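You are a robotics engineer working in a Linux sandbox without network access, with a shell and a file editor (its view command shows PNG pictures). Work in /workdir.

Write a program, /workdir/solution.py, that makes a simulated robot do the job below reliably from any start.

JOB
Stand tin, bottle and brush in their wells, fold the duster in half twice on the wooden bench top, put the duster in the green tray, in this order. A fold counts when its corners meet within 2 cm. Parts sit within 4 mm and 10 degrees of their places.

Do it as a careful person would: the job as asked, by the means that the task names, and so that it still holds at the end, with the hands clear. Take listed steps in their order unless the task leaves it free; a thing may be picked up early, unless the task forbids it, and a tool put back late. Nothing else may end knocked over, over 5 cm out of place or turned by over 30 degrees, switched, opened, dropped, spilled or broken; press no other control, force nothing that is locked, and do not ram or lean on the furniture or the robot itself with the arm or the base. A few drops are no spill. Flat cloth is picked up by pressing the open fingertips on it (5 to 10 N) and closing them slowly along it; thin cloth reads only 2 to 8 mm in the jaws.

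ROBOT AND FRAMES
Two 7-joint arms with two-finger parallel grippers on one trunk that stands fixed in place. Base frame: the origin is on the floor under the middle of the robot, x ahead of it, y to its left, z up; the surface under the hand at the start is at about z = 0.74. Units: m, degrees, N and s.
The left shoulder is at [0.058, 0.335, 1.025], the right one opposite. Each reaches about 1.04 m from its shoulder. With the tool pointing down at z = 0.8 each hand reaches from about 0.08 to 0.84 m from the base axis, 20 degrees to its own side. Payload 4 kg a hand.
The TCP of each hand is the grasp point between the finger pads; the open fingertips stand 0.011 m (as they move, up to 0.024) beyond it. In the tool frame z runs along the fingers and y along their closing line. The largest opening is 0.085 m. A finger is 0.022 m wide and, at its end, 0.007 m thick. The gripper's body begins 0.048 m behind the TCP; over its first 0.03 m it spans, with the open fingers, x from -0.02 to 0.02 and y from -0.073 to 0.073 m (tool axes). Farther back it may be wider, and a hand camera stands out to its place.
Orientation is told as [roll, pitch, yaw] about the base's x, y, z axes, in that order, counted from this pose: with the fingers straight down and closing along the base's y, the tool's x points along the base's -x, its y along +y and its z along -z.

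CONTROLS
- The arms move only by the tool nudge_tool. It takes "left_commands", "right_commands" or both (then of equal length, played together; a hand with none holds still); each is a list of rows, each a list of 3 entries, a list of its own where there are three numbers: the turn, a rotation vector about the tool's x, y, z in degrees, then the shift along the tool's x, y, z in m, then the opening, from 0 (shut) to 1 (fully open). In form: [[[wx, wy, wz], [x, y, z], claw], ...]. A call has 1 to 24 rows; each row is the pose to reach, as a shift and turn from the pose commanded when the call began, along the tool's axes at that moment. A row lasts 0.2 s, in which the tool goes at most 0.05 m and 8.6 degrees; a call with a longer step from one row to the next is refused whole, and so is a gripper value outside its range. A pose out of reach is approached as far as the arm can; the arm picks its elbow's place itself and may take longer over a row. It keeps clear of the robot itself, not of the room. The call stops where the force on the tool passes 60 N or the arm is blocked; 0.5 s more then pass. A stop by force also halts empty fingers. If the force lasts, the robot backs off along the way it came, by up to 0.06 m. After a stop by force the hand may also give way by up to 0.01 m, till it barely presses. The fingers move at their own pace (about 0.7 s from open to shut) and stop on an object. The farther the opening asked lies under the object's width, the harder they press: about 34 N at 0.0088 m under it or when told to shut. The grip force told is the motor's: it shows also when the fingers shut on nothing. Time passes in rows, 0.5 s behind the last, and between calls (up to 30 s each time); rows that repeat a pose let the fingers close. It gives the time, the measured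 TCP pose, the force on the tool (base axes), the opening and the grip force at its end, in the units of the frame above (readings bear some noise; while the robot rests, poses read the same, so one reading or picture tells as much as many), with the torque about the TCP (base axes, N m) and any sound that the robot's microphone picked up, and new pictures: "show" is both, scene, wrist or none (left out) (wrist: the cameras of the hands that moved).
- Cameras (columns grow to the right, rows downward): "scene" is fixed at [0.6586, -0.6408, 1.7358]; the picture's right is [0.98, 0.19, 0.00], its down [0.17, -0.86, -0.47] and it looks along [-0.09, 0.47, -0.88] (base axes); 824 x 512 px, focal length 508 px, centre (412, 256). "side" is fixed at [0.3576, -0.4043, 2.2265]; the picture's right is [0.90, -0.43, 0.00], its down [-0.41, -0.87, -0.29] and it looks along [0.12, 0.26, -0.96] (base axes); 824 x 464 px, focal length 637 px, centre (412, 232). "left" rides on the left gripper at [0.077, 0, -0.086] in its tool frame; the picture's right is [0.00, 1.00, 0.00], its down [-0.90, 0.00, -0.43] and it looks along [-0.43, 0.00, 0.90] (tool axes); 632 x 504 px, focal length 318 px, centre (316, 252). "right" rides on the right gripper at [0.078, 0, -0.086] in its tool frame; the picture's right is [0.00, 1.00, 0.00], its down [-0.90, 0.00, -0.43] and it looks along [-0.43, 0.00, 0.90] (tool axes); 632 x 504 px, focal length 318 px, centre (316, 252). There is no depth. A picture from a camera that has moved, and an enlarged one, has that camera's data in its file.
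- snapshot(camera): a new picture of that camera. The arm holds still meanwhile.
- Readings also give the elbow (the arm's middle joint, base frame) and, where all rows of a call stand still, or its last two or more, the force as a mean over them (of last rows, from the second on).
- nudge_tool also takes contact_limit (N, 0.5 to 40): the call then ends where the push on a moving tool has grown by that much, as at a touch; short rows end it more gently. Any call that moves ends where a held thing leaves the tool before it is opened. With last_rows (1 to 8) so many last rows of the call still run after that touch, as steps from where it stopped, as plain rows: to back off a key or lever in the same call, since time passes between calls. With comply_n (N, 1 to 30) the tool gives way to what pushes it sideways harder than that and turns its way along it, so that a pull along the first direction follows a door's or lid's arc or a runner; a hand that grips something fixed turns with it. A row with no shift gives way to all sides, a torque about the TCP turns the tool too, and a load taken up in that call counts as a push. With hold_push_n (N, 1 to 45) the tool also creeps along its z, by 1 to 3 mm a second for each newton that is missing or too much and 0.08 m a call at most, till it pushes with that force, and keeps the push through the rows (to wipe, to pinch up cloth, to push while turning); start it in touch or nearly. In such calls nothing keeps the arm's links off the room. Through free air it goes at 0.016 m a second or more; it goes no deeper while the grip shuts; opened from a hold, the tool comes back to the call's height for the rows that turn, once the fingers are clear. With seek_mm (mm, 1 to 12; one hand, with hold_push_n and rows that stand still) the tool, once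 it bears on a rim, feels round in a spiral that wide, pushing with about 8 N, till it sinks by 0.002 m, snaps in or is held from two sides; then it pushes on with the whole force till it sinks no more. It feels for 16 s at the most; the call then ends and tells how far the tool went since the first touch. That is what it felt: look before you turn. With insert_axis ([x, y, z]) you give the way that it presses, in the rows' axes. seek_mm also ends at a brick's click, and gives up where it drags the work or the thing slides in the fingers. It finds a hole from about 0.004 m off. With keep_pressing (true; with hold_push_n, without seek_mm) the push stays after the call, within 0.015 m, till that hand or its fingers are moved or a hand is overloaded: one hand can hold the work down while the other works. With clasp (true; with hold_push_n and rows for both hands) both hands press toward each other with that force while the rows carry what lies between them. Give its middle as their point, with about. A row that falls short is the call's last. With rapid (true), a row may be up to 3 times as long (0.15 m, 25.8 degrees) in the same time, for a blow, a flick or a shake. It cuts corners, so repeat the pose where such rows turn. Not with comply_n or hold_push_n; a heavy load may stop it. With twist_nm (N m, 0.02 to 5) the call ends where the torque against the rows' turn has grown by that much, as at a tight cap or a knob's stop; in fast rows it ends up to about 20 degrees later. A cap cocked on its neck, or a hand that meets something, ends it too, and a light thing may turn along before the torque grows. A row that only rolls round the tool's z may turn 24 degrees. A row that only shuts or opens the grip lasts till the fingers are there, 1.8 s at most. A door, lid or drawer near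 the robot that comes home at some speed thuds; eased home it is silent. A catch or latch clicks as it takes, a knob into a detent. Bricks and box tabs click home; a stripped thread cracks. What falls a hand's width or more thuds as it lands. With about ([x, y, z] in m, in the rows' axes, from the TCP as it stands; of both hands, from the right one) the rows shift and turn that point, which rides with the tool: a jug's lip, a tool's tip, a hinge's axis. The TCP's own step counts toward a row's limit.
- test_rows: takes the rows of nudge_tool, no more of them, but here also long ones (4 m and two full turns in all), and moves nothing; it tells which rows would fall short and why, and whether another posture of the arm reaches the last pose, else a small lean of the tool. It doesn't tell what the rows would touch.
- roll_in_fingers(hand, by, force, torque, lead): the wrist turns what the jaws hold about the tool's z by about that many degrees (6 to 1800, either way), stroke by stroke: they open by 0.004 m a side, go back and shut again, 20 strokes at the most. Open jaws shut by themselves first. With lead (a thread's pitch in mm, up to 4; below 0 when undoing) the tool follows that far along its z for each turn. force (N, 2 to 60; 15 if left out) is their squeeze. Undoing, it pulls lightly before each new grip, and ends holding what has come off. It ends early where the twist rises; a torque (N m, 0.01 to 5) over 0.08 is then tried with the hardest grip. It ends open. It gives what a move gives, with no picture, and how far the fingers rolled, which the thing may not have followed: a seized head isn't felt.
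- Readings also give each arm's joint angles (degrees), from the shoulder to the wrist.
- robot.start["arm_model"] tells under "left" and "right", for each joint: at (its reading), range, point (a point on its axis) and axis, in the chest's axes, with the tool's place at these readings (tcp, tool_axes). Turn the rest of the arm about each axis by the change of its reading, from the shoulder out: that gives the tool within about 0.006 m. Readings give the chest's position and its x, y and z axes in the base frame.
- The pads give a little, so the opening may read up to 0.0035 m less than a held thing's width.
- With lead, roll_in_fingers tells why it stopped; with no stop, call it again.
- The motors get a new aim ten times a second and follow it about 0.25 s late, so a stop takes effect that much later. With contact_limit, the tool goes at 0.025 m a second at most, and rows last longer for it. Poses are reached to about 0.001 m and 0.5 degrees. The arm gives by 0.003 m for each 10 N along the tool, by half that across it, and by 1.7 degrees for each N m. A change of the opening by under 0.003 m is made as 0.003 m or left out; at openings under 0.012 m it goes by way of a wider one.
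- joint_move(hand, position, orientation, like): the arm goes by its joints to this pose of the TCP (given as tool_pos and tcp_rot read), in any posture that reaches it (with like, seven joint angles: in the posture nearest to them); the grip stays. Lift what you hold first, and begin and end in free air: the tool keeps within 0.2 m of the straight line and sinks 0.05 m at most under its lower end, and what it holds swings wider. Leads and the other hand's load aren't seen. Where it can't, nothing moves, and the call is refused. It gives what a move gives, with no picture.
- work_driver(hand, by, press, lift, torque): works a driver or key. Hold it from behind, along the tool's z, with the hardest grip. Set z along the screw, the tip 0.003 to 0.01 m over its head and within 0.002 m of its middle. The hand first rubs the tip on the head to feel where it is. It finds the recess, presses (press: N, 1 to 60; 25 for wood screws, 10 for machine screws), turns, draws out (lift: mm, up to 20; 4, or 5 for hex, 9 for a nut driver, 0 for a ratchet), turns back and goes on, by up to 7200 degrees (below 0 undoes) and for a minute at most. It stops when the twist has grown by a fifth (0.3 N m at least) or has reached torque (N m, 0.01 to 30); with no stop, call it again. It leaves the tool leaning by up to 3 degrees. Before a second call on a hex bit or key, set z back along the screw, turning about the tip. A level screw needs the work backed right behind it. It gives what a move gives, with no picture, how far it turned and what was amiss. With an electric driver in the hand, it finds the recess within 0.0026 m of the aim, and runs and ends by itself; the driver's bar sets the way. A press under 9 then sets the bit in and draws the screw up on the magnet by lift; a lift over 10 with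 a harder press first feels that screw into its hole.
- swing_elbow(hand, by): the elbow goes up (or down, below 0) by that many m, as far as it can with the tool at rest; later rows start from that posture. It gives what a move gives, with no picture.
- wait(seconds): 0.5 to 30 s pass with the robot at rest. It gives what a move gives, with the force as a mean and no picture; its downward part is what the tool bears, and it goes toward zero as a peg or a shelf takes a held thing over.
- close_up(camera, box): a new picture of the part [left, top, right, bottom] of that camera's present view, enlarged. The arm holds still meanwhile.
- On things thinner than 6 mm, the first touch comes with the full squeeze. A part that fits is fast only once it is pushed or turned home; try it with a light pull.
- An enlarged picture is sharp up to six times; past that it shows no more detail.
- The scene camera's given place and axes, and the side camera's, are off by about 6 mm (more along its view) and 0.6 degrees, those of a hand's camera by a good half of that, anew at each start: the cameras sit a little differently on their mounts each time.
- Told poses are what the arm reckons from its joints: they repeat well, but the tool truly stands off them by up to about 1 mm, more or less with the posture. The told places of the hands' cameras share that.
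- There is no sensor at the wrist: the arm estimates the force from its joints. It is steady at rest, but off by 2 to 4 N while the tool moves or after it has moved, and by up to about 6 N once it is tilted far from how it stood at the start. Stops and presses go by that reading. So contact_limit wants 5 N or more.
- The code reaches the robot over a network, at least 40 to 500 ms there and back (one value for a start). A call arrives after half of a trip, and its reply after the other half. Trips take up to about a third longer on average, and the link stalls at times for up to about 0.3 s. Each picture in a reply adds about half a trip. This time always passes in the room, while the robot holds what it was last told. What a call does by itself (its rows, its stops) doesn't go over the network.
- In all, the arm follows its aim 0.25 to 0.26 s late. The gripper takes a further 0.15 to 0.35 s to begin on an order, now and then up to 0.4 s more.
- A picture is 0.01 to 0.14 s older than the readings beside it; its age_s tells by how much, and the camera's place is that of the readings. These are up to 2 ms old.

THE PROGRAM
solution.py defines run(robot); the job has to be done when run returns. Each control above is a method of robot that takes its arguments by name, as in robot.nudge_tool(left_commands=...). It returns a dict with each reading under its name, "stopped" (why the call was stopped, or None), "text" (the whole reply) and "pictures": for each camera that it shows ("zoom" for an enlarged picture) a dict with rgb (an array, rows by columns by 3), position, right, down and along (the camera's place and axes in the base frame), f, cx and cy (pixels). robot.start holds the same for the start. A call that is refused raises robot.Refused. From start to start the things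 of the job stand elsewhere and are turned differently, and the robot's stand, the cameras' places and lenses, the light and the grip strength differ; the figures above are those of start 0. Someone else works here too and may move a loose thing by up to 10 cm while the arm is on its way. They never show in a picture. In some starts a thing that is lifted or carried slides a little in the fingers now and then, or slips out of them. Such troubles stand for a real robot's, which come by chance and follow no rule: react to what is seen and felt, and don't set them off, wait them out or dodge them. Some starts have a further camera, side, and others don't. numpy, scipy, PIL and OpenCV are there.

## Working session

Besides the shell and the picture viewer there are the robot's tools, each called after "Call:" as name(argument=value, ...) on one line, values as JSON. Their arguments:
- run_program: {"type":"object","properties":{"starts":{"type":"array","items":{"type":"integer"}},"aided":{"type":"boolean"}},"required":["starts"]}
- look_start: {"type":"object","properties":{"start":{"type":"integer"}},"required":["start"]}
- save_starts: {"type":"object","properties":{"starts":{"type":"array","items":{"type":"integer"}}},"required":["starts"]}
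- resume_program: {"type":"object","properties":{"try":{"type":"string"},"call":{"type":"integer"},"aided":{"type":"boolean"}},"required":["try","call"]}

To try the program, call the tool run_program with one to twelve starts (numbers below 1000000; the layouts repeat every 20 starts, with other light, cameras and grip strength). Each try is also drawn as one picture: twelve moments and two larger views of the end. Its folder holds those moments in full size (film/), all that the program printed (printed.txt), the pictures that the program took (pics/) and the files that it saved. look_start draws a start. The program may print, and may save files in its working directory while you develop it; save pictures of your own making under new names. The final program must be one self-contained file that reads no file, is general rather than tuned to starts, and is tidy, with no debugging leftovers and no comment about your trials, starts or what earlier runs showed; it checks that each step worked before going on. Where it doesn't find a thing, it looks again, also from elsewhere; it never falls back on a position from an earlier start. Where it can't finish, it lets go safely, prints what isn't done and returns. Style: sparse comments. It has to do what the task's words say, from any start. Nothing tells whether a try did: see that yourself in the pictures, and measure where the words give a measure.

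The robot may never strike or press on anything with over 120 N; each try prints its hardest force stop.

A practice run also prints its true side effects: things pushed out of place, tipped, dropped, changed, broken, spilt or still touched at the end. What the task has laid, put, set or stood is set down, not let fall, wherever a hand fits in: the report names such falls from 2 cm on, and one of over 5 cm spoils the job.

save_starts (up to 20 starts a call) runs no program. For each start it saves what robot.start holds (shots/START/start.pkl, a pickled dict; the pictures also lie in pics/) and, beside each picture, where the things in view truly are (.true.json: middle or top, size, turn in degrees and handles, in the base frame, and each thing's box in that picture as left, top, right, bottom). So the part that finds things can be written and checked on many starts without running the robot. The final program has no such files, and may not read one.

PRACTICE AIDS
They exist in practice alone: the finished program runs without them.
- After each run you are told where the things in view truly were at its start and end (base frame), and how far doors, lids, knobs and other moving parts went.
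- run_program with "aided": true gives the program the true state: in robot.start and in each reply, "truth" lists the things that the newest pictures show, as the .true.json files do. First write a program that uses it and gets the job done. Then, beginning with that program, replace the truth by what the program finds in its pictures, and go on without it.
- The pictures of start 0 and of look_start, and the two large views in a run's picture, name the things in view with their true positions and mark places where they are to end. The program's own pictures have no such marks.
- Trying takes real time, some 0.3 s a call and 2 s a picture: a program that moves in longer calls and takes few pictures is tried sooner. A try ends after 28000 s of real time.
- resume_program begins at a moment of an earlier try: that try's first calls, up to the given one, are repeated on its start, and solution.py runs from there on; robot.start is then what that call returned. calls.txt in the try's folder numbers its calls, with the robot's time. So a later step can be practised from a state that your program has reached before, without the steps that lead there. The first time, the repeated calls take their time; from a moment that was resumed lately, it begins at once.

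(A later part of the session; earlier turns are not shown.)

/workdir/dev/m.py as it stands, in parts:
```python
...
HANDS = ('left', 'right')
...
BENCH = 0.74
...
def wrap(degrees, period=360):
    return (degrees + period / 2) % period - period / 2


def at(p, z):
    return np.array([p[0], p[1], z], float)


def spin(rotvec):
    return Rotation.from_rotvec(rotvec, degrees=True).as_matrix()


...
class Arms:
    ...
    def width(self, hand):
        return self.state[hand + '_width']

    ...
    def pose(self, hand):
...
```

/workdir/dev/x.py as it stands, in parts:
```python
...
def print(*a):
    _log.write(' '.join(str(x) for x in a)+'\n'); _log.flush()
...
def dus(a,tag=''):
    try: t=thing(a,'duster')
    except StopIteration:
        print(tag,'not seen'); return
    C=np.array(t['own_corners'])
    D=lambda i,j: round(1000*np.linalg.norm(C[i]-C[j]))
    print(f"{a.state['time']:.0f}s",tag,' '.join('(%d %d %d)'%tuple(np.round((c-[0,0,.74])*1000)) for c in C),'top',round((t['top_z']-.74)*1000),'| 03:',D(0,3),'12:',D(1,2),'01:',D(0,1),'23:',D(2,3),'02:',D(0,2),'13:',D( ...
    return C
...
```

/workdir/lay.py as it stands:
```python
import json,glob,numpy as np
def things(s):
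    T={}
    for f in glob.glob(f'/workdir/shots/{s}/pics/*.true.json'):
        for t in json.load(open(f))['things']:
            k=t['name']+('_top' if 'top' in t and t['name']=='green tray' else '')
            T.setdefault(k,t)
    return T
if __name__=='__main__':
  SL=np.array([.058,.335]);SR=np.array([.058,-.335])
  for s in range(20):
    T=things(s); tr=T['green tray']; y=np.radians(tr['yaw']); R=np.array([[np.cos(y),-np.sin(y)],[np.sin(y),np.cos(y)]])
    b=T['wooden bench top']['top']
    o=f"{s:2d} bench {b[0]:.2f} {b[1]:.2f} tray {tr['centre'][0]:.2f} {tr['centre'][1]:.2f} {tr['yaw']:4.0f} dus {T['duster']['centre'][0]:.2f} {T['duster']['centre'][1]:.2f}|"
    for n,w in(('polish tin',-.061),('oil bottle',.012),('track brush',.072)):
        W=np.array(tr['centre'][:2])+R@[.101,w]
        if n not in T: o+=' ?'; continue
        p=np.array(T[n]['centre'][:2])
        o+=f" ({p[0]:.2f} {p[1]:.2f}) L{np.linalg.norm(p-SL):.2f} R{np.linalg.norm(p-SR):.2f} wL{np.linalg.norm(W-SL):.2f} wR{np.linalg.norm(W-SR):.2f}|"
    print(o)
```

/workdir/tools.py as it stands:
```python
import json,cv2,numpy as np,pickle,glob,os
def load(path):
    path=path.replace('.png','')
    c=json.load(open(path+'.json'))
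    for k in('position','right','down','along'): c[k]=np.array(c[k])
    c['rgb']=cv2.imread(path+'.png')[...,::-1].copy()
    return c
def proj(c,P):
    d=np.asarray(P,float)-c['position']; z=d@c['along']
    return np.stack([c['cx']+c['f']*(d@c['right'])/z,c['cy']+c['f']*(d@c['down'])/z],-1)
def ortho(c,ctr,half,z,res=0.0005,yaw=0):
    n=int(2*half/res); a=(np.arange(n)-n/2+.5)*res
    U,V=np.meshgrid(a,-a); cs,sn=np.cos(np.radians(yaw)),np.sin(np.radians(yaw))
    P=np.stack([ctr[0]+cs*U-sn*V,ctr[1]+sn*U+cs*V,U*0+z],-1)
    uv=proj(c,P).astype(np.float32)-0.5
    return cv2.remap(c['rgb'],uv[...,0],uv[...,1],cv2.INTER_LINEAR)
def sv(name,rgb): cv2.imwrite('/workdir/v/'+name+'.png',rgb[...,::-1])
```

View /workdir/v/a.png

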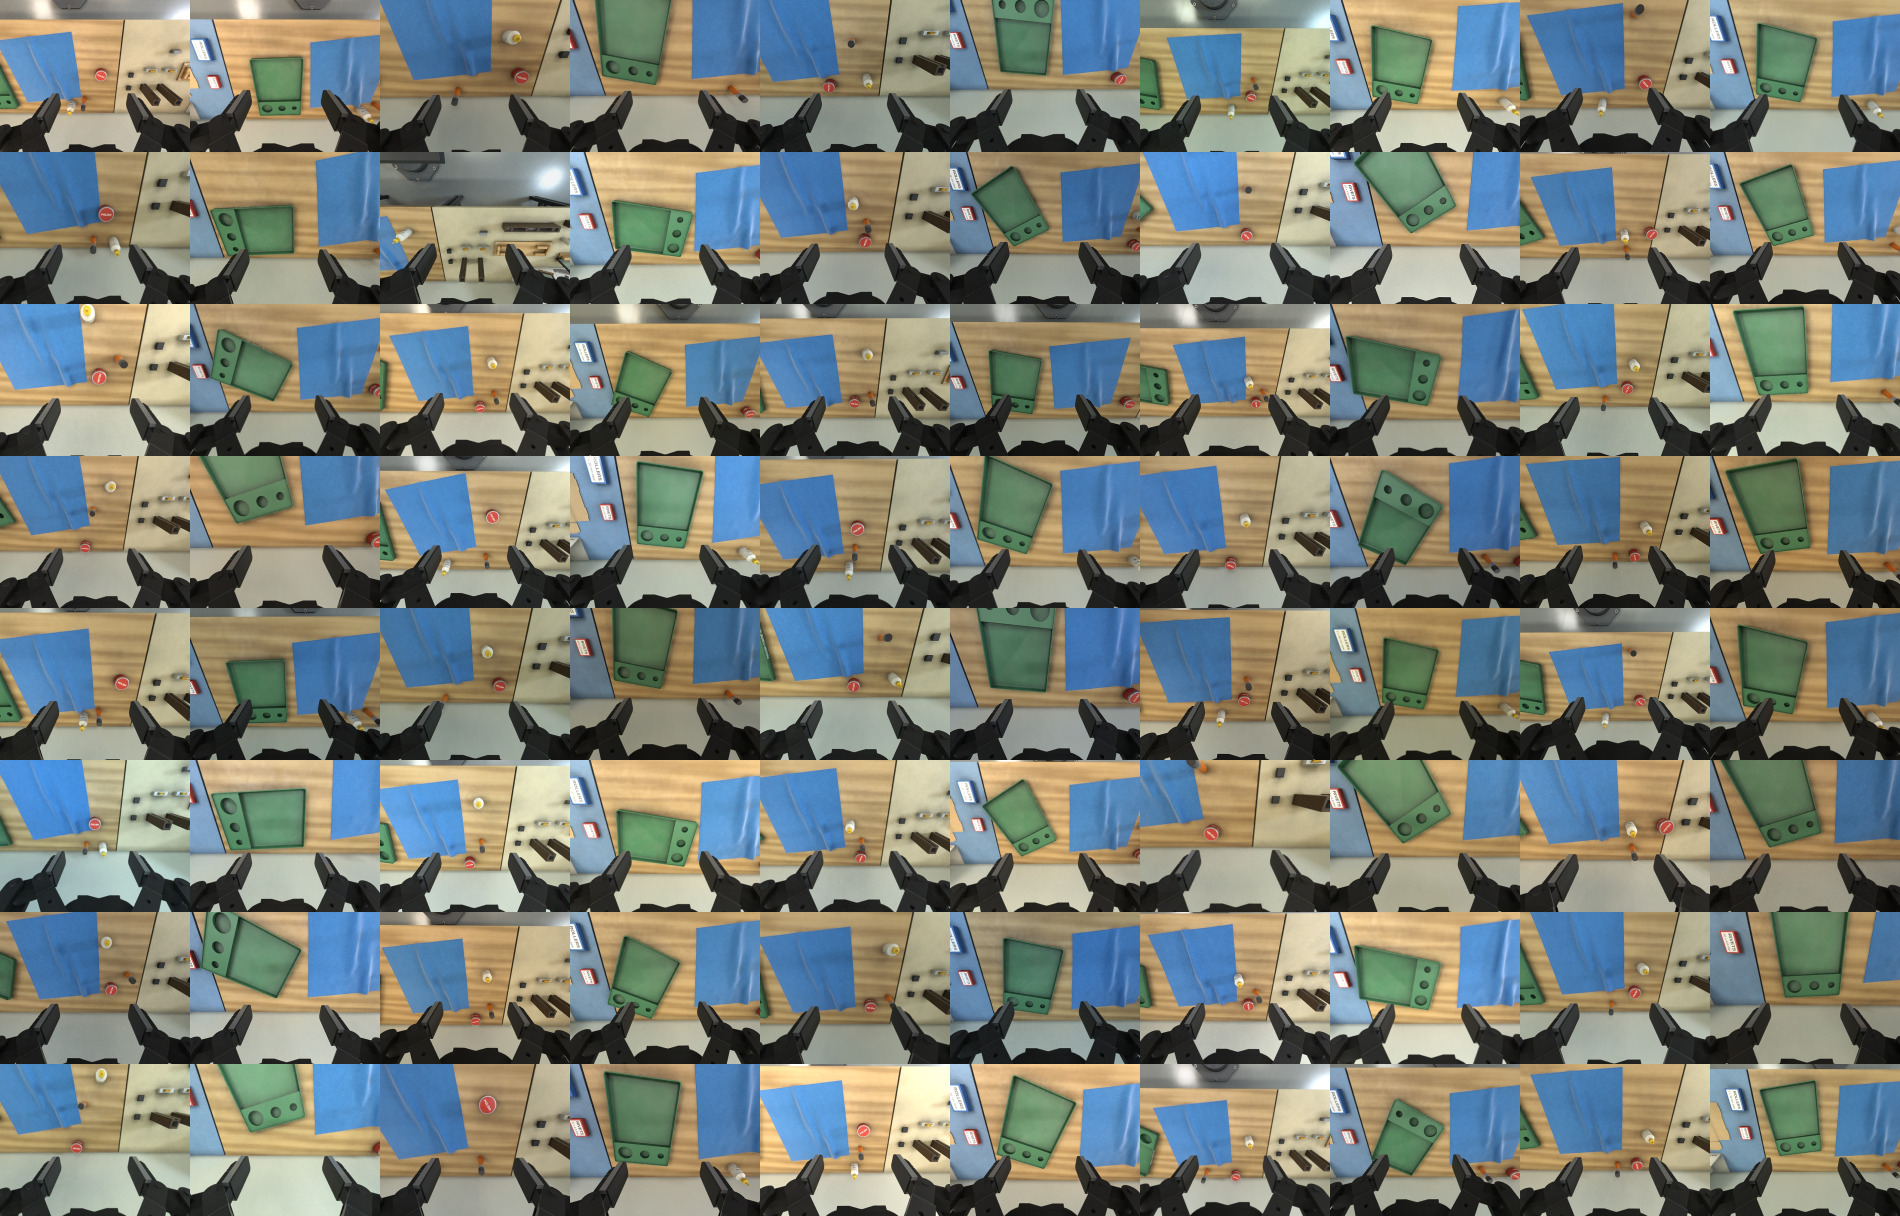

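```bash
cd /workdir && cat > dev/v.py <<'E'


class View:
    """A picture with its camera's true place and its pixels sorted by colour."""

    def __init__(self, picture, mount=np.zeros(6), gains=1.0):
        axes = np.array([picture[k] for k in ('right', 'down', 'along')]).T
        self.place = picture['position'] + axes @ mount[:3]
        self.axes = axes @ spin(mount[3:])
        self.focal = picture['f']
        self.centre = np.array([picture['cx'], picture['cy']]) - 0.5
        self.raw, self.gains = picture['rgb'], gains

    @cached_property
    def rgb(self):
        return cv2.GaussianBlur(self.raw.astype(np.float32), (0, 0), 0.7) * np.float32(self.gains)

    @cached_property
    def colours(self):
        hue, sat, value = cv2.split(cv2.cvtColor(self.rgb, cv2.COLOR_RGB2HSV))
        lit = value > 40
        return {'red': lit & (abs(wrap(hue)) < 14) & (sat > 0.4),
                'orange': lit & (hue > 14) & (hue < 29) & (sat > 0.69),
                'wood': lit & (hue > 22) & (hue < 42) & (sat > 0.36) & (sat < 0.69),
                'yellow': lit & (hue > 41) & (hue < 66) & (sat > 0.48),
                'green': (value > 20) & (hue > 85) & (hue < 170) & (sat > 0.17),
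                'blue': lit & (hue > 190) & (hue < 240) & (sat > 0.2),
                'grey': sat < 0.33}

    def project(self, points):
        local = (np.asarray(points) - self.place) @ self.axes
        return local[..., :2] / np.maximum(local[..., 2:], 1e-3) * self.focal + self.centre

    def onto(self, pixels, z):
        flat = (np.asarray(pixels) - self.centre) / self.focal
        rays = flat @ self.axes[:, :2].T + self.axes[:, 2]
        return self.place + rays * (z - self.place[2]) / np.minimum(rays[..., 2:], -1e-3)

    def covers(self, pixels):
        return ((pixels > 2) & (pixels < np.array(self.raw.shape[1::-1]) - 3)).all(-1)

    def contrast(self, edges, offsets):
        """Colour change across projected edge pieces, at offsets along their normals."""
        along = edges[:, 1] - edges[:, 0]
        normals = along[:, ::-1] * [1, -1] / (np.linalg.norm(along, axis=1, keepdims=True) + 1e-9)
        spots = edges.mean(1)[:, None] + normals[:, None] * offsets[:, None]
        step = sample(self.rgb, spots + normals[:, None] * 0.7) - sample(self.rgb, spots - normals[:, None] * 0.7)
        return np.linalg.norm(step, axis=2) * self.covers(spots), normals


def sample(image, pixels):
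    pixels = np.float32(pixels)
    return cv2.remap(image, pixels[..., 0], pixels[..., 1], cv2.INTER_LINEAR)


def pieces(start, end, count):
    points = np.linspace(start, end, count + 1)
    return np.stack([points[:-1], points[1:]], 1)


def ring(radius, z, count=24):
    angles = np.linspace(0, 2 * np.pi, count + 1)
    return np.stack([radius * np.cos(angles), radius * np.sin(angles), np.full(count + 1, z)], 1)


def fit_edges(view, edges, guess, spread, spans):
    """Move a model's projected edges onto those of the picture; also gives which pieces found theirs."""
    found = guess
    for span in spans:
        offsets = np.arange(-span, span + 0.1, 0.25)
        now = edges(found)
        strength, normals = view.contrast(now, offsets)
        peak = (strength * np.exp(-(offsets / span) ** 2 / 2)).argmax(1)
        top = strength[np.arange(len(peak)), peak]
        near = np.maximum(strength - 0.7 * top[:, None], 0) * (abs(offsets - offsets[peak][:, None]) < 1.6)
        target = now.mean(1) + normals * ((near @ offsets) / (near.sum(1) + 1e-9))[:, None]
        weight = np.clip(top / 12 - 0.3, 0, 1)

        def misses(params):
            return np.r_[((edges(params).mean(1) - target) * normals).sum(1) * weight, 0.2 * (params - guess) / spread]

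        result = least_squares(misses, found, loss='cauchy', f_scale=span / 5, x_scale=spread)
        found = result.x
    return found, (weight > 0.3) & (abs(result.fun[:len(weight)]) < 0.8 * weight)


def pad_edges(width):
    side, tip, back, inner, outer = 0.011, 0.011, -0.0265, width / 2, width / 2 + 0.0075
    one = np.concatenate([pieces([side, outer, back], [side, outer, tip], 14),
                          pieces([side, inner + 0.0018, back], [side, inner + 0.0018, tip], 10),
                          pieces([side, inner + 0.002, tip], [side, outer, tip], 8),
                          pieces([side, inner + 0.002, back], [side, outer, back], 6),
                          pieces([-side, inner, back], [-side, inner, tip - 0.005], 14),
                          pieces([-0.006, inner, tip], [0.006, inner, tip], 8)])
    return np.concatenate([one, one * [1, -1, 1]])


def camera_mount(picture, pose, width):
    """How far a hand's camera sits off its told place, from where it sees the open finger pads."""
    pads = pose.p + pad_edges(width) @ pose.axes.T
    told = View(picture)

    def edges(mount):
        return View(picture, mount).project(pads)

    def score(shift):
        return np.sqrt(told.contrast(told.project(pads - told.axes @ shift), np.array([-1.5, 0, 1.5]))[0].max(1)).sum()

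    steps = np.arange(-0.015, 0.0151, 0.0015)
    shift = max(product(steps, steps, steps[::2]), key=lambda s: score(np.array(s)))
    mount, hits = fit_edges(told, edges, np.r_[shift, 0, 0, 0], np.repeat([0.004, 0.12], 3), (4, 3, 2, 2))
    return mount, hits.mean()
E
sed -i '1,3c from functools import cached_property\nfrom itertools import product\n\nimport cv2\nimport numpy as np\nfrom scipy.optimize import least_squares, minimize\nfrom scipy.spatial.transform import Rotation' dev/m.py
cat > ld.py <<'E'
import pickle,os,json,glob,time,sys
from tools import load,sv
from lay import things
def use(*files):
    g={}
    exec(compile(''.join(open('/workdir/dev/'+f).read() for f in files),'cat','exec'),g); return g
class R:
    def __init__(s,n): s.start=pickle.load(open(f'/workdir/shots/{n}/start.pkl','rb'))
STARTS=sorted(int(x) for x in os.listdir('/workdir/shots'))
E
cat > t4.py <<'E'
from ld import *
globals().update(use('m.py','v.py'))
np.set_printoptions(precision=2,suppress=True,linewidth=200)
out=[];M={};res=[]
for s in STARTS:
    a=Arms(R(s))
    for h in HANDS:
        t=time.time(); pic=a.state['pictures'][h]; m,q=camera_mount(pic,a.pose(h),a.width(h)); M[s,h]=m
        v=View(pic,m); E=v.project(a.pose(h).p+pad_edges(a.width(h))@a.pose(h).axes.T)
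        off=np.arange(-3,3.1,.25); st,n=v.contrast(E,off); res.append(off[st.argmax(1)])
        if s<4 or q<0.7: print(s,h,m[:3]*1000,m[3:],round(q,2),round(time.time()-t,2))
        if len(out)<2:
            im=cv2.resize(pic['rgb'][270:],None,fx=3,fy=3,interpolation=cv2.INTER_CUBIC)
            for e in E: cv2.circle(im,tuple(np.int32((e.mean(0)+.5-[0,270])*3)),1,(0,255,0),-1)
            out.append(im[:600])
A=np.array(list(M.values())); A[:,:3]*=1000; print(A.mean(0),A.std(0)); print(np.median(res,0).reshape(2,-1))
pickle.dump(M,open('mounts.pkl','wb')); sv('a',np.vstack(out))
E
python3 t4.py
```

```text
0 left [ 1.63 -4.33  1.16] [-0.59  0.15  0.09] 0.41 0.81
0 right [-1.16  9.64  4.34] [ 3.9  -0.12 -0.  ] 0.51 0.98
1 left [ 3.85 -3.32  2.6 ] [ 0.02 -0.96  2.11] 0.62 0.89
1 right [-2.98  2.26 -0.58] [ 0.97  0.56 -0.66] 0.61 0.79
2 left [-0.63  3.95 -3.39] [4.02 0.49 0.13] 0.48 0.51
2 right [ 1.53 -0.58 -2.22] [-0.79  0.09  0.15] 0.42 0.56
3 left [-0.16 -4.45  4.5 ] [ 0.27 -0.01  0.09] 0.38 0.62
3 right [ 1.49 -0.8  -1.24] [ 0.64 -0.19  0.19] 0.6 0.57
4 left [-0.64  9.75 -4.35] [3.31 0.22 0.08] 0.49 0.8
4 right [2.14 3.59 4.65] [ 3.87 -0.02 -0.27] 0.61 0.86
5 left [-0.71 -2.77  1.82] [-0.33  0.02  0.11] 0.48 0.82
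5 right [ 1.2  -7.54  5.93] [ 0.15  0.03 -0.23] 0.45 0.79
6 left [ 0.46 -0.87 -1.58] [ 0.3   0.76 -1.11] 0.62 0.82
6 right [-0.98  5.08  1.89] [ 3.82 -0.06  0.41] 0.51 0.58
7 left [ 4.32  5.55 -3.74] [3.35 0.09 0.41] 0.5 0.53
7 right [1.18 3.84 6.29] [ 0.41 -0.39  0.1 ] 0.59 0.51
8 left [-3.28  2.5   4.86] [ 0.45  0.91 -0.99] 0.57 0.54
8 right [-1.22  0.35  2.93] [ 0.35  0.04 -0.13] 0.66 0.61
9 left [0.65 2.92 0.75] [ 4.3   0.39 -0.09] 0.46 0.61
9 right [-1.01  5.03 -2.84] [1.84 0.01 0.05] 0.57 0.54
10 left [-0.27 -3.66  6.85] [-0.18  0.05  0.01] 0.4 0.53
10 right [ 1.89 -3.5  -2.04] [-0.85  0.01  0.06] 0.43 0.58
11 left [-2.06  0.85  0.41] [-0.94 -0.2   0.11] 0.42 0.55
11 right [-2.73 -1.93  2.48] [ 0.56  1.07 -1.07] 0.57 0.51
12 left [-1.8   4.82 -9.86] [ 3.75 -0.08  0.04] 0.52 0.53
12 right [-0.59  5.43 -6.4 ] [3.46 1.1  0.19] 0.51 0.54
13 left [0.32 6.27 0.95] [2.71 0.08 0.01] 0.48 0.54
13 right [1.38 4.51 1.59] [ 2.26  0.27 -0.17] 0.49 0.53
14 left [ 1.58 -1.75  6.77] [ 0.29  0.03 -0.24] 0.45 0.55
14 right [ 0.5   7.34 -3.71] [ 3.61  0.02 -0.2 ] 0.5 0.55
15 left [-0.63  4.21 -6.32] [ 3.43 -0.03 -0.1 ] 0.52 0.91
15 right [-2.    6.73  7.3 ] [ 1.82 -0.11  0.23] 0.47 0.8
16 left [0.95 0.13 0.78] [-0.52 -0.3  -0.2 ] 0.48 0.53
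16 right [-1.69 10.62  1.57] [ 3.46  0.62 -0.21] 0.57 0.53
17 left [3.48 2.31 4.27] [-0.17 -1.47  0.26] 0.38 0.6
17 right [-0.51 -0.54  1.58] [ 0.69  0.9  -1.64] 0.62 0.54
18 left [ 1.28 -1.84  6.18] [0.05 0.04 0.05] 0.41 0.52
18 right [-1.93  4.03 -7.44] [ 3.65 -0.1   0.15] 0.52 0.55
19 left [-2.55  1.84 -1.67] [-0.07  0.6  -0.5 ] 0.64 0.52
19 right [-4.51 -2.38 -5.94] [ 0.84  0.64 -0.7 ] 0.61 0.56
120 left [ 0.67 -1.83  8.77] [-0.04  0.15 -0.17] 0.42 0.52
120 right [-4.22 -0.05 -6.73] [ 0.92  0.39 -0.03] 0.52 0.54
121 left [0.18 4.29 0.85] [ 3.52 -0.23 -0.12] 0.45 0.55
121 right [-0.82  6.51 -5.14] [ 3.6   0.32 -0.23] 0.53 0.55
122 left [ 0.65  4.63 -5.17] [ 3.51  0.05 -0.2 ] 0.52 0.53
122 right [-1.04 -2.25  2.27] [-0.36 -0.04  0.05] 0.49 0.55
123 left [-4.32  4.02 -1.43] [ 3.85 -0.14 -0.1 ] 0.5 0.57
123 right [-5.43 -1.58 -2.4 ] [ 0.88  1.11 -0.92] 0.58 0.53
124 left [ 1.53  1.04 -4.75] [-0.1  -1.91  0.29] 0.46 0.53
124 right [-0.6   7.73 -2.04] [ 3.7  -0.09 -0.14] 0.48 0.53
125 left [-1.81 -1.96 -5.32] [-0.25 -0.75  0.06] 0.48 0.64
125 right [ 1.38  5.09 -7.45] [ 3.99  0.68 -0.02] 0.52 0.6
126 left [-0.48  5.4  -0.92] [ 3.82  0.39 -0.17] 0.51 0.54
126 right [0.28 4.66 2.83] [ 1.93 -0.07 -0.29] 0.47 0.56
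127 left [ 1.19 -0.68  0.14] [-0.14 -1.37 -0.07] 0.44 0.54
127 right [ 4.83 -3.28 -1.97] [-0.54 -1.83  1.84] 0.61 0.55
128 left [-0.45  8.28  4.12] [ 3.49 -0.25  0.09] 0.57 0.54
128 right [0.69 3.23 2.04] [2.41 0.16 0.19] 0.46 0.54
129 left [-1.14  3.28 13.27] [ 2.39 -0.09 -0.07] 0.43 0.63
129 right [0.84 4.7  0.24] [3.74 0.16 0.01] 0.47 0.72
130 left [4.66 0.91 4.09] [ 0.01 -1.36  0.69] 0.55 0.91
130 right [-0.42 -4.16  4.88] [-0.66 -0.09 -0.31] 0.45 0.52
131 left [ 1.81  3.26 -4.54] [ 0.8  -1.06  0.75] 0.55 0.53
131 right [ 0.05  0.29 -4.99] [ 0.01 -0.64  0.46] 0.52 0.6
132 left [-0.56  1.93  6.47] [2.36 0.02 0.07] 0.47 0.78
132 right [-4.54  8.3  -3.25] [3.56 0.89 0.05] 0.5 1.05
133 left [-1.71  5.74 -6.99] [ 3.49 -0.36 -0.21] 0.52 0.91
133 right [-4.04  4.02 -1.  ] [2.54 0.18 0.12] 0.52 0.71
134 left [0.88 4.3  5.23] [1.84 0.16 0.2 ] 0.46 0.65
134 right [-1.58  4.39  5.36] [ 1.86  0.09 -0.01] 0.48 0.96
135 left [ 0. -0. -0.] [ 0.  0. -0.] 0.33 0.78
135 right [-1.    3.42  9.88] [ 2.06 -0.03 -0.05] 0.52 0.57
136 left [-2.53 -1.49 13.43] [ 0.13 -0.14  0.17] 0.3 0.53
136 right [ 0.91 -1.45  8.78] [2.31 0.24 0.12] 0.52 0.53
137 left [-3.96  0.17  4.42] [-0.19  0.    0.43] 0.41 0.59
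137 right [ 3.52  3.72 -4.66] [ 2.72 -0.12 -0.32] 0.48 0.63
138 left [ 5.27 -2.28 -2.59] [-0.37  0.06 -0.24] 0.42 0.79
138 right [ 5.16  6.8  -7.38] [ 3.32  0.22 -0.05] 0.55 0.95
139 left [-0.6  -3.54  1.78] [-0.06 -0.57 -0.04] 0.44 0.56
139 right [ 0.81  0.42 -0.79] [ 1.4  -0.01  0.15] 0.57 0.61
[-0.13  1.99  0.48  1.57 -0.01 -0.02] [2.28 3.87 4.94 1.66 0.58 0.49]
[[ 2.5   2.    1.75  1.5   1.25  0.88  0.5   0.5   0.   -0.25 -0.75  0.    0.    0.25  1.25  0.25  0.   -0.25 -0.5  -0.75 -1.   -1.   -1.25 -0.75 -0.25 -0.5  -0.25  0.    0.    0.   -0.25 -0.25
   0.    0.    0.25  0.    2.12 -2.   -1.   -0.5  -0.75 -0.75 -1.   -1.   -1.25 -1.25 -1.5  -1.5  -1.5  -1.75 -1.75 -2.    0.5   0.75  0.88  0.88  1.    1.    1.    1.  ]
 [-2.25 -2.   -1.75 -1.5  -1.25 -1.   -0.5  -0.5  -0.25  0.    0.38  0.    0.    0.   -1.   -0.12  0.    0.25  0.5   0.75  1.    1.    1.38  1.    0.5   0.5   0.25  0.    0.    0.    0.25  0.25
   0.    0.    0.    0.    0.    1.12  1.75  0.75  0.75  1.    1.    1.25  1.25  1.25  1.38  1.5   1.5   1.75  1.75  1.75 -0.5  -0.75 -0.75 -0.75 -0.75 -1.   -1.   -0.75]]
```

View /workdir/v/a.png

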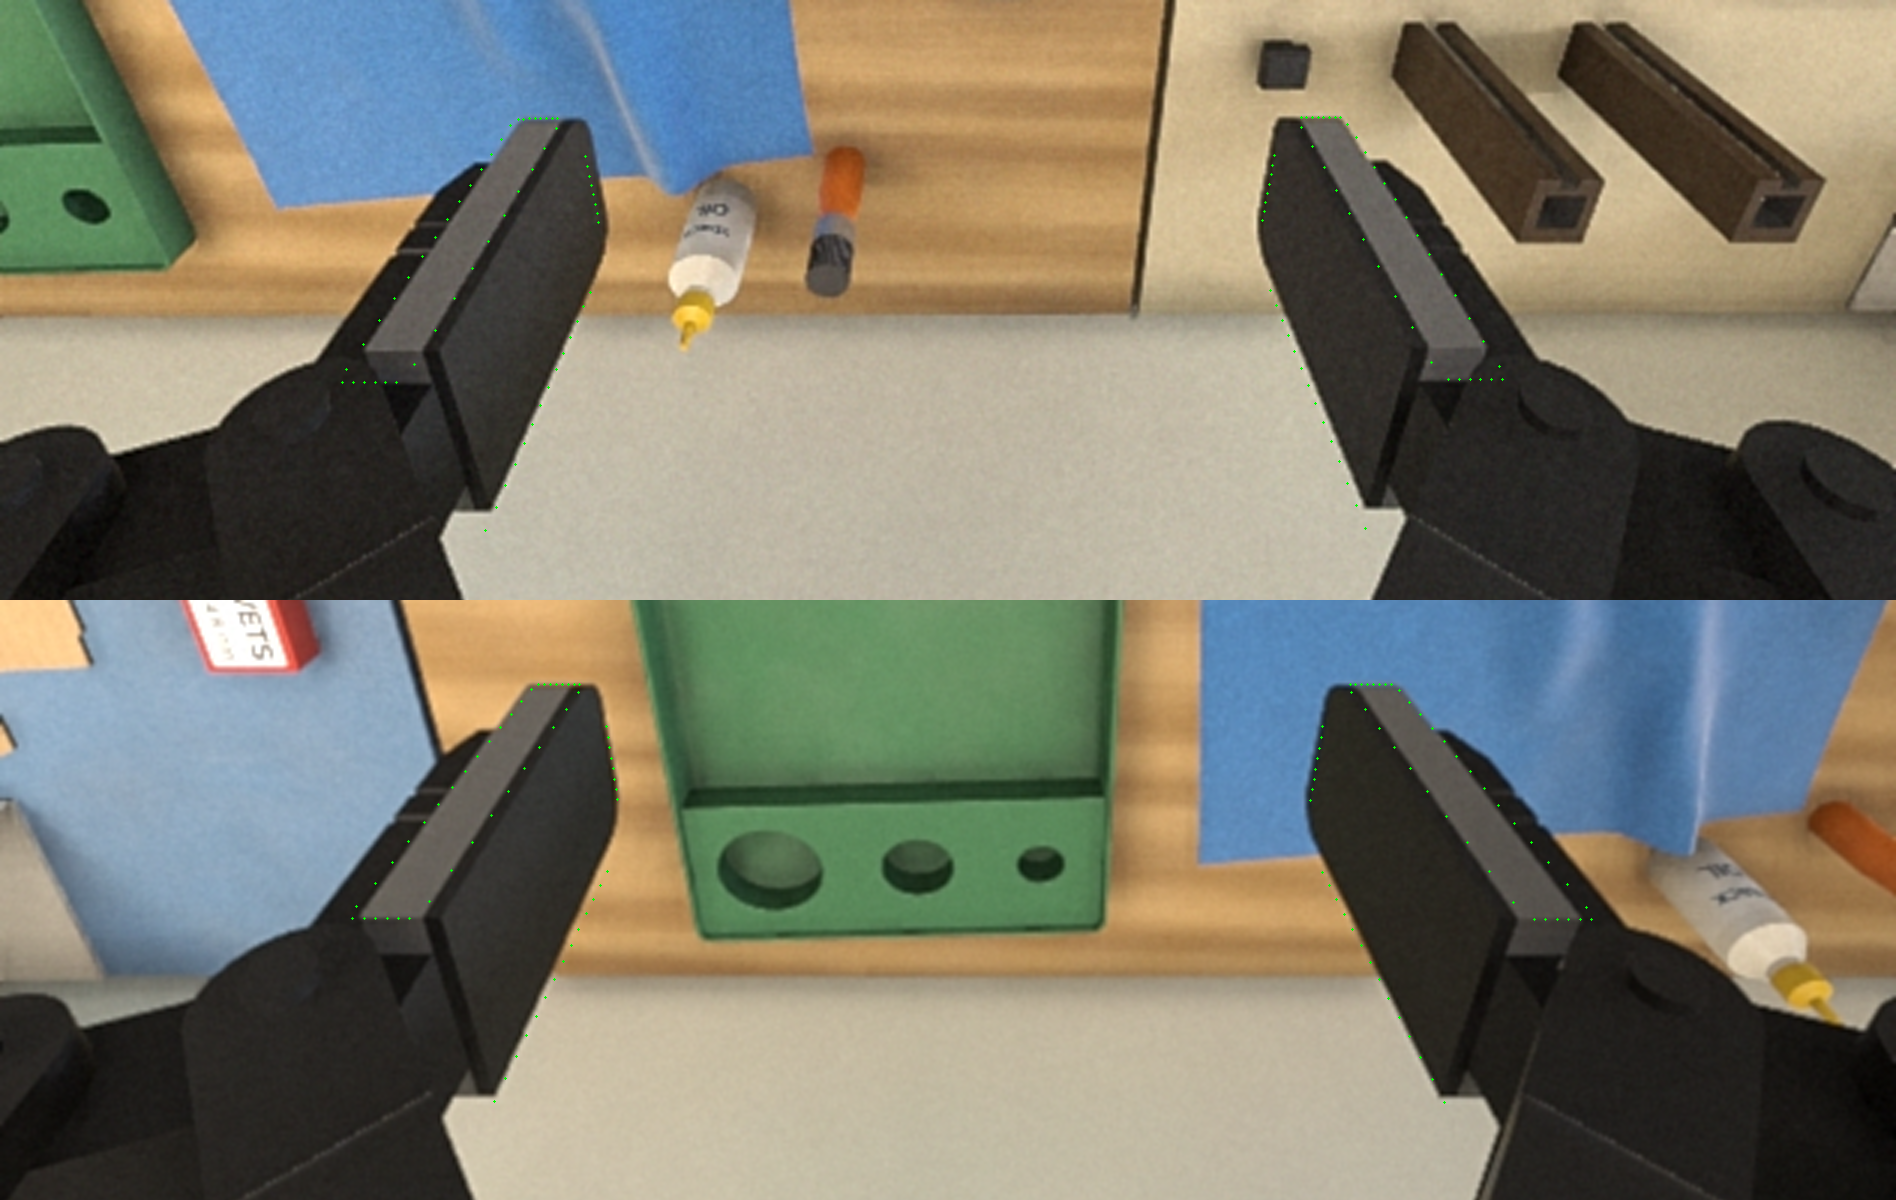

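```bash
cd /workdir && cat > t5.py <<'E'
from ld import *
globals().update(use('m.py','v.py'))
from scipy.sparse import lil_matrix
np.set_printoptions(precision=2,suppress=True,linewidth=200)
def tray_model(g,cam):
    wx,y1,y2,y3,r1,r2,r3,deck,dx,hx,hy,rim=g
    E=[]
    for y,r in((y1,r1),(y2,r2),(y3,r3)):
        c=ring(r,deck,20)+[wx,y,0]; E.append(np.stack([c[:-1],c[1:]],1))
    E.append(pieces([dx,-.09,deck],[dx,.09,deck],12))
    for k,(a,b) in enumerate((([hx,-.09],[hx,.09]),([-hx,-.09],[-hx,.09]),([-.13,hy],[.13,hy]),([-.13,-hy],[.13,-hy]))):
        facing=[cam[0]>.145,cam[0]<-.145,cam[1]>.103,cam[1]<-.103][k]
        z=0 if facing else rim
        E.append(pieces([*a,z],[*b,z],12))
    return np.concatenate(E)
def pad_model(g,w):
    P=np.reshape(g,(-1,3))+[0,w/2,0]
    one=np.concatenate([pieces(P[i]+(P[j]-P[i])*.08,P[j]+(P[i]-P[j])*.08,n) for i,j,n in SEG])
    return np.concatenate([one,one*[1,-1,1]])
SEG=[(0,2,12),(1,3,10),(0,1,6),(2,3,6),(4,5,14),(6,7,8)]
D=[]
for s in STARTS:
    a=Arms(R(s)); T=things(s)
    for h in HANDS: D.append(dict(s=s,h=h,pic=a.state['pictures'][h],pose=a.pose(h),w=a.width(h),T=T))
G0=np.array([.101,-.061,.012,.072,.026,.018,.012,.021,.06,.145,.103,.024])
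def world(d,m,g,tp):
    v=View(d['pic'],m); t=d['T']['green tray']; Rz=spin(Z*(t['yaw']+tp[2])); c=at(t['centre'],BENCH)+[tp[0],tp[1],0]
    cam=(View(d['pic']).place-at(t['centre'],BENCH))@spin(Z*t['yaw'])
    E=[c+tray_model(g,cam)@Rz.T]
    q=ring(.0228,.0368,24)+at(d['T']['polish tin']['centre'],BENCH); E.append(np.stack([q[:-1],q[1:]],1))
    C=np.array(d['T']['duster']['own_corners'])
    for i in range(4):
        for j in((i+1)%4,(i-1)%4): E.append(pieces(C[i]+(C[j]-C[i])*.01,C[i]+(C[j]-C[i])*.07,3))
    return v.project(np.concatenate(E))
if __name__=='__main__':
  d=D[1]; v=View(d['pic'])
  def sc(sh): return np.sqrt(v.contrast(world(d,np.r_[sh,0,0,0],G0,[0,0,0]),np.array([-1,0,1.]))[0].max(1)).sum()
  st=np.arange(-.012,.0121,.002); sh=max(product(st,st,st[::2]),key=sc)
  m,hit=fit_edges(v,lambda m:world(d,m,G0,[0,0,0]),np.r_[sh,0,0,0],np.repeat([.004,.1],3),(3,2,2)); print(m[:3]*1000,m[3:],hit.mean())
  v=View(d['pic'],m); A=d['pose'].axes; o=(v.place-d['pose'].p)@A; print(o)
  px=np.array([(530,86),(573,86),(365,318),(427,318),(496,494),(614,228),(600,100),(615,195)])/3+[0,270]-.5
  pr=np.array([(1396,86),(1355,86),(1578,318),(1514,318),(1443,494),(1311,228),(1324,100),(1308,195)])/3+[0,270]-.5
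  P=[]
  for u,u2,x in zip(px,pr,[.011,.011,.011,.011,-.011,-.011,None,None]):
    r=[(np.r_[(q-v.centre)/v.focal,1]@v.axes.T)@A for q in(u,u2)]
    if x is None or x<0: k=d['w']/(r[1][1]-r[0][1])
    else: k=(x-o[0])/r[0][0]
    a_,b_=o+r[0]*k,o+r[1]*k; print(a_*1000,b_*1000); P.append([(a_[0]+b_[0])/2,(b_[1]-a_[1])/2-d['w']/2,(a_[2]+b_[2])/2])
  pickle.dump(np.array(P),open('pad0.pkl','wb'))
E
python3 t5.py
```

```text
[ 4.53 -0.25  4.39] [-0.16 -0.41 -0.11] 0.6845238095238095
[ 0.08  0.   -0.08]
[ 11.   -47.25  13.65] [10.82 57.23 14.43]
[ 11.   -42.06  13.67] [10.84 52.28 14.38]
[ 11.   -47.18 -22.06] [ 10.82  58.17 -21.27]
[ 11.   -41.79 -22.03] [ 10.84  52.61 -21.32]
[ -5.72 -37.25 -26.58] [ -5.87  48.05 -25.94]
[ -5.62 -37.67   7.6 ] [-5.77 47.63  8.24]
[ 11.02 -37.8   10.74] [10.87 47.5  11.38]
[ -2.43 -37.8    9.87] [-2.57 47.5  10.51]
```

```bash
cd /workdir && cat > t6.py <<'E'
from t5 import *
d=D[1]
pics=[load('runs/002_start0/pics/'+n) for n in('000_right','002_right','006_right','008_right','010_right')]
out=[]
m=np.array([-.0016,0,.003,0,0,0])
for p in pics:
    v=View(p,m); n=640; a=(np.arange(n)-n/2+.5)*.0005; U,V=np.meshgrid(a,-a[90:-90])
    P=np.stack([U,V,U*0+.021],-1)@spin(Z*2).T+[.648,-.282,.74]
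    im=sample(p['rgb'],v.project(P))
    for e in tray_model(G0,[0,0,0]): cv2.circle(im,(int(e.mean(0)[0]/.0005+320),int(230-e.mean(0)[1]/.0005)),1,(255,0,255),-1)
    out.append(im); print(p['position'],p['along'])
sv('a',np.vstack([np.hstack(out[:3]),np.hstack(out[3:]+out[:1])]))
E
python3 t6.py
```

```text
[ 0.4  -0.25  1.12] [ 0.43 -0.   -0.9 ]
[ 0.62 -0.28  0.99] [ 0.43  0.   -0.9 ]
[ 0.7  -0.2   0.99] [ 0.   -0.44 -0.9 ]
[ 0.7  -0.2   0.91] [-0.   -0.43 -0.9 ]
[ 0.49 -0.28  0.94] [ 0.82  0.   -0.57]
```

View /workdir/v/a.png

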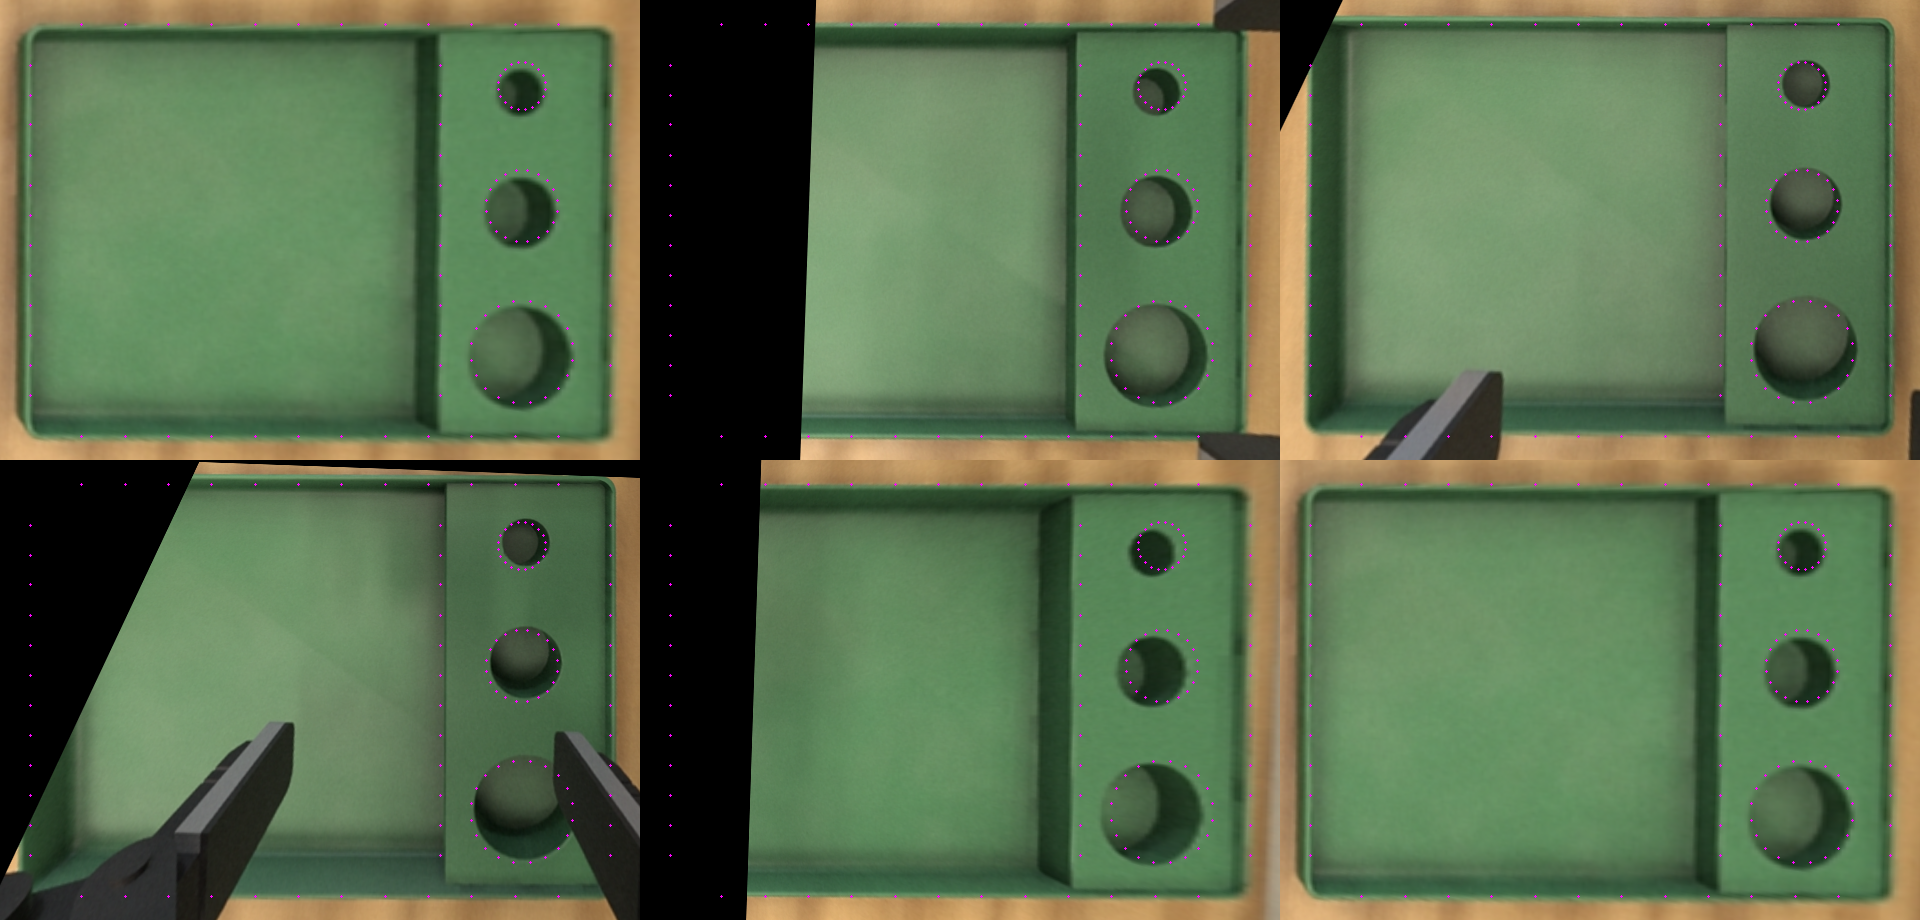

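```bash
cd /workdir && cat > t7.py <<'E'
from t5 import *
P0=pickle.load(open('pad0.pkl','rb'))
G=G0.copy(); G[0]=.1025; G[8]=.062; G[1:4]-=.001
PG=P0.ravel().copy()
def pads(d,m,pg): return View(d['pic'],m).project(d['pose'].p+pad_model(pg,d['w'])@d['pose'].axes.T)
st=np.arange(-.015,.0151,.0015)
SH=np.array(list(product(st,st,st[::2])))
for d in D:
    v=View(d['pic']); W=d['pose'].p+pad_model(PG,d['w'])@d['pose'].axes.T
    sc=[np.sqrt(v.contrast(v.project(W-v.axes@s),np.array([-1.5,0,1.5]))[0].max(1)).sum() for s in SH]
    d['m'],h=fit_edges(v,lambda m:pads(d,m,PG),np.r_[SH[np.argmax(sc)],0,0,0],np.repeat([.004,.01],3),(4,3,2)); d['q']=h.mean(); d['v']=v
M=np.array([d['m'] for d in D]); print(M.mean(0)*1000,M.std(0)*1000,np.sort([d['q'] for d in D])[:8])
mu=M.mean(0)[:3]; d=D[0]; shift=d['pose'].axes.T@d['v'].axes@mu; print(shift*1000)
PG=(PG.reshape(-1,3)-shift*[1,0,1]).ravel()
for d in D: d['m'][:3]-=mu; d['x']=np.r_[d['m'],0,0,0]
extra=[dict(D[1],pic=load('runs/002_start0/pics/'+n)) for n in('002_right','006_right','008_right','010_right')]
for e in extra: e['v']=View(e['pic'])
def assoc(v,now,span):
    off=np.arange(-span,span+.1,.25); s,n=v.contrast(now,off); pk=(s*np.exp(-(off/span)**2/2)).argmax(1); top=s[np.arange(len(pk)),pk]
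    near=np.maximum(s-.7*top[:,None],0)*(abs(off-off[pk][:,None])<1.6)
    return now.mean(1)+n*((near@off)/(near.sum(1)+1e-9))[:,None],n*np.clip(top/12-.3,0,1)[:,None]
sig=np.array([.004]*3+[.35]*3+[.0007,.0007,.3]); gs=np.r_[np.full(12,.001),np.full(24,.002)]
g=np.r_[G,PG]; g0=g.copy()
def blocks(d,x,g):
    E=[pads(d,x[:6],g[12:]),world(d,x[:6],g[:12],x[6:])]
    if d is D[1]: E+=[world(e,x[:6],g[:12],x[6:]) for e in extra]
    return E
for it,span in enumerate((4,3,3,2,2,2,1.5,1.5)):
    H=np.diag(.25/gs**2); b=.25*(g-g0)/gs**2; keep=[]; tot=[]
    for d in D:
        x=d['x']; E=blocks(d,x,g); A=[assoc(v,e,span) for v,e in zip([d['v']]*2+[e['v'] for e in extra],E)]
        tg=np.concatenate([a[0] for a in A]); n=np.concatenate([a[1] for a in A])
        f=lambda x,g:((np.concatenate(blocks(d,x,g)).mean(1)-tg)*n).sum(1)
        r=f(x,g); w=1/(1+(r/(span/4))**2); d['r']=r[:112]; tot.append(np.median(abs(r[r!=0])))
        Jx=np.array([(f(x+np.eye(9)[i]*sig*1e-3,g)-r)/(sig[i]*1e-3) for i in range(9)]).T
        Jg=np.array([(f(x,g+np.eye(36)[i]*1e-6)-r)/1e-6 for i in range(36)]).T
        Hxx=Jx.T@(Jx*w[:,None])+np.diag(.6/sig**2); bx=Jx.T@(w*r)+.6*x/sig**2; Hxg=Jx.T@(Jg*w[:,None])
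        Hi=np.linalg.inv(Hxx); H+=Jg.T@(Jg*w[:,None])-Hxg.T@Hi@Hxg; b+=Jg.T@(w*r)-Hxg.T@Hi@bx; keep.append((Hi,bx,Hxg))
    dg=-np.linalg.solve(H,b); g=g+dg
    for d,(Hi,bx,Hxg) in zip(D,keep): d['x']=d['x']-Hi@(bx+Hxg@dg)
    print(span,np.mean(tot),g[:12]*1000)
print(g[12:].reshape(-1,3)*1000)
X=np.array([d['x'] for d in D])*[1e3,1e3,1e3,1,1,1,1e3,1e3,1]; print(X.mean(0),X.std(0))
print(np.median([d['r'] for d in D],0).reshape(2,-1))
pickle.dump((g,{(d['s'],d['h']):d['x'] for d in D}),open('bundle.pkl','wb'))
E
time python3 t7.py
```

```text
[  -0.02   -4.25   -0.63 -254.36    0.15   38.79] [  2.04   2.37   4.96 439.42   1.67 190.93] [0.33 0.47 0.5  0.51 0.52 0.54 0.55 0.55]
[ 4.11 -0.02  1.26]
4 0.7060561772050745 [102.1  -61.66  10.37  70.32  25.97  17.84  11.66  20.68  62.13 143.41 101.53  24.71]
3 0.19810273772936063 [102.05 -61.69  10.25  70.19  26.06  17.93  11.77  20.38  62.24 142.99 101.1   24.75]
3 0.14882128357149876 [101.97 -61.73  10.25  70.22  26.1   17.97  11.82  20.16  62.18 142.69 100.84  24.83]
2 0.13780127826514554 [101.91 -61.76  10.23  70.19  26.11  17.98  11.82  20.04  62.13 142.59 100.75  24.78]
2 0.13098708695719266 [101.89 -61.8   10.2   70.16  26.12  17.98  11.82  19.97  62.11 142.52 100.66  24.78]
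2 0.12825744434285807 [101.89 -61.82  10.18  70.15  26.12  17.99  11.82  19.93  62.1  142.49 100.59  24.78]
1.5 0.12573709438059266 [101.88 -61.83  10.18  70.15  26.13  17.99  11.82  19.89  62.09 142.49 100.56  24.76]
1.5 0.12429201830650069 [101.88 -61.84  10.17  70.15  26.13  17.99  11.82  19.87  62.09 142.49 100.53  24.74]
[[  9.61   7.71   9.13]
 [  9.53   2.53   9.2 ]
 [  9.75   7.66 -25.82]
 [  9.9    2.29 -25.91]
 [-12.56   0.9  -27.5 ]
 [-12.32   0.81   6.68]
 [  6.82   0.78  12.09]
 [ -6.63   0.78  12.06]]
[-0.07  0.56  0.31  0.03  0.01  0.01 -0.07 -0.07  0.07] [1.99 2.2  4.83 0.22 0.22 0.21 0.23 0.3  0.18]
[[ 0.28  0.31 -1.16 -0.11 -0.1  -0.05 -0.07 -0.04  0.05  0.01  0.05  0.07  0.02  0.03 -0.    0.01  0.01  0.02 -0.02  0.    0.01 -0.02 -0.09  0.01  0.    0.01  0.05 -0.11 -0.02  0.11  0.08  0.05
   0.01 -0.01  0.01  0.01  0.01  0.02  0.01  0.01  0.02  0.02  0.01 -0.01  0.01  0.02 -0.02 -0.01 -0.03 -0.    0.03 -0.01  0.01 -0.01 -0.   -0.01]
 [-0.21 -0.22  0.99  0.12  0.1   0.07  0.12  0.04 -0.1  -0.01 -0.02 -0.04  0.04  0.01  0.02  0.03 -0.01  0.01  0.01  0.01  0.   -0.02  0.02 -0.07 -0.08 -0.06 -0.09  0.13  0.06  0.04  0.01  0.06
   0.05  0.05  0.03  0.01  0.01 -0.01 -0.   -0.   -0.03  0.   -0.01  0.03 -0.01 -0.   -0.01 -0.01  0.   -0.01  0.   -0.02 -0.02  0.01  0.    0.02]]
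real	1m27.022s
user	1m27.356s
sys	0m0.506s
```

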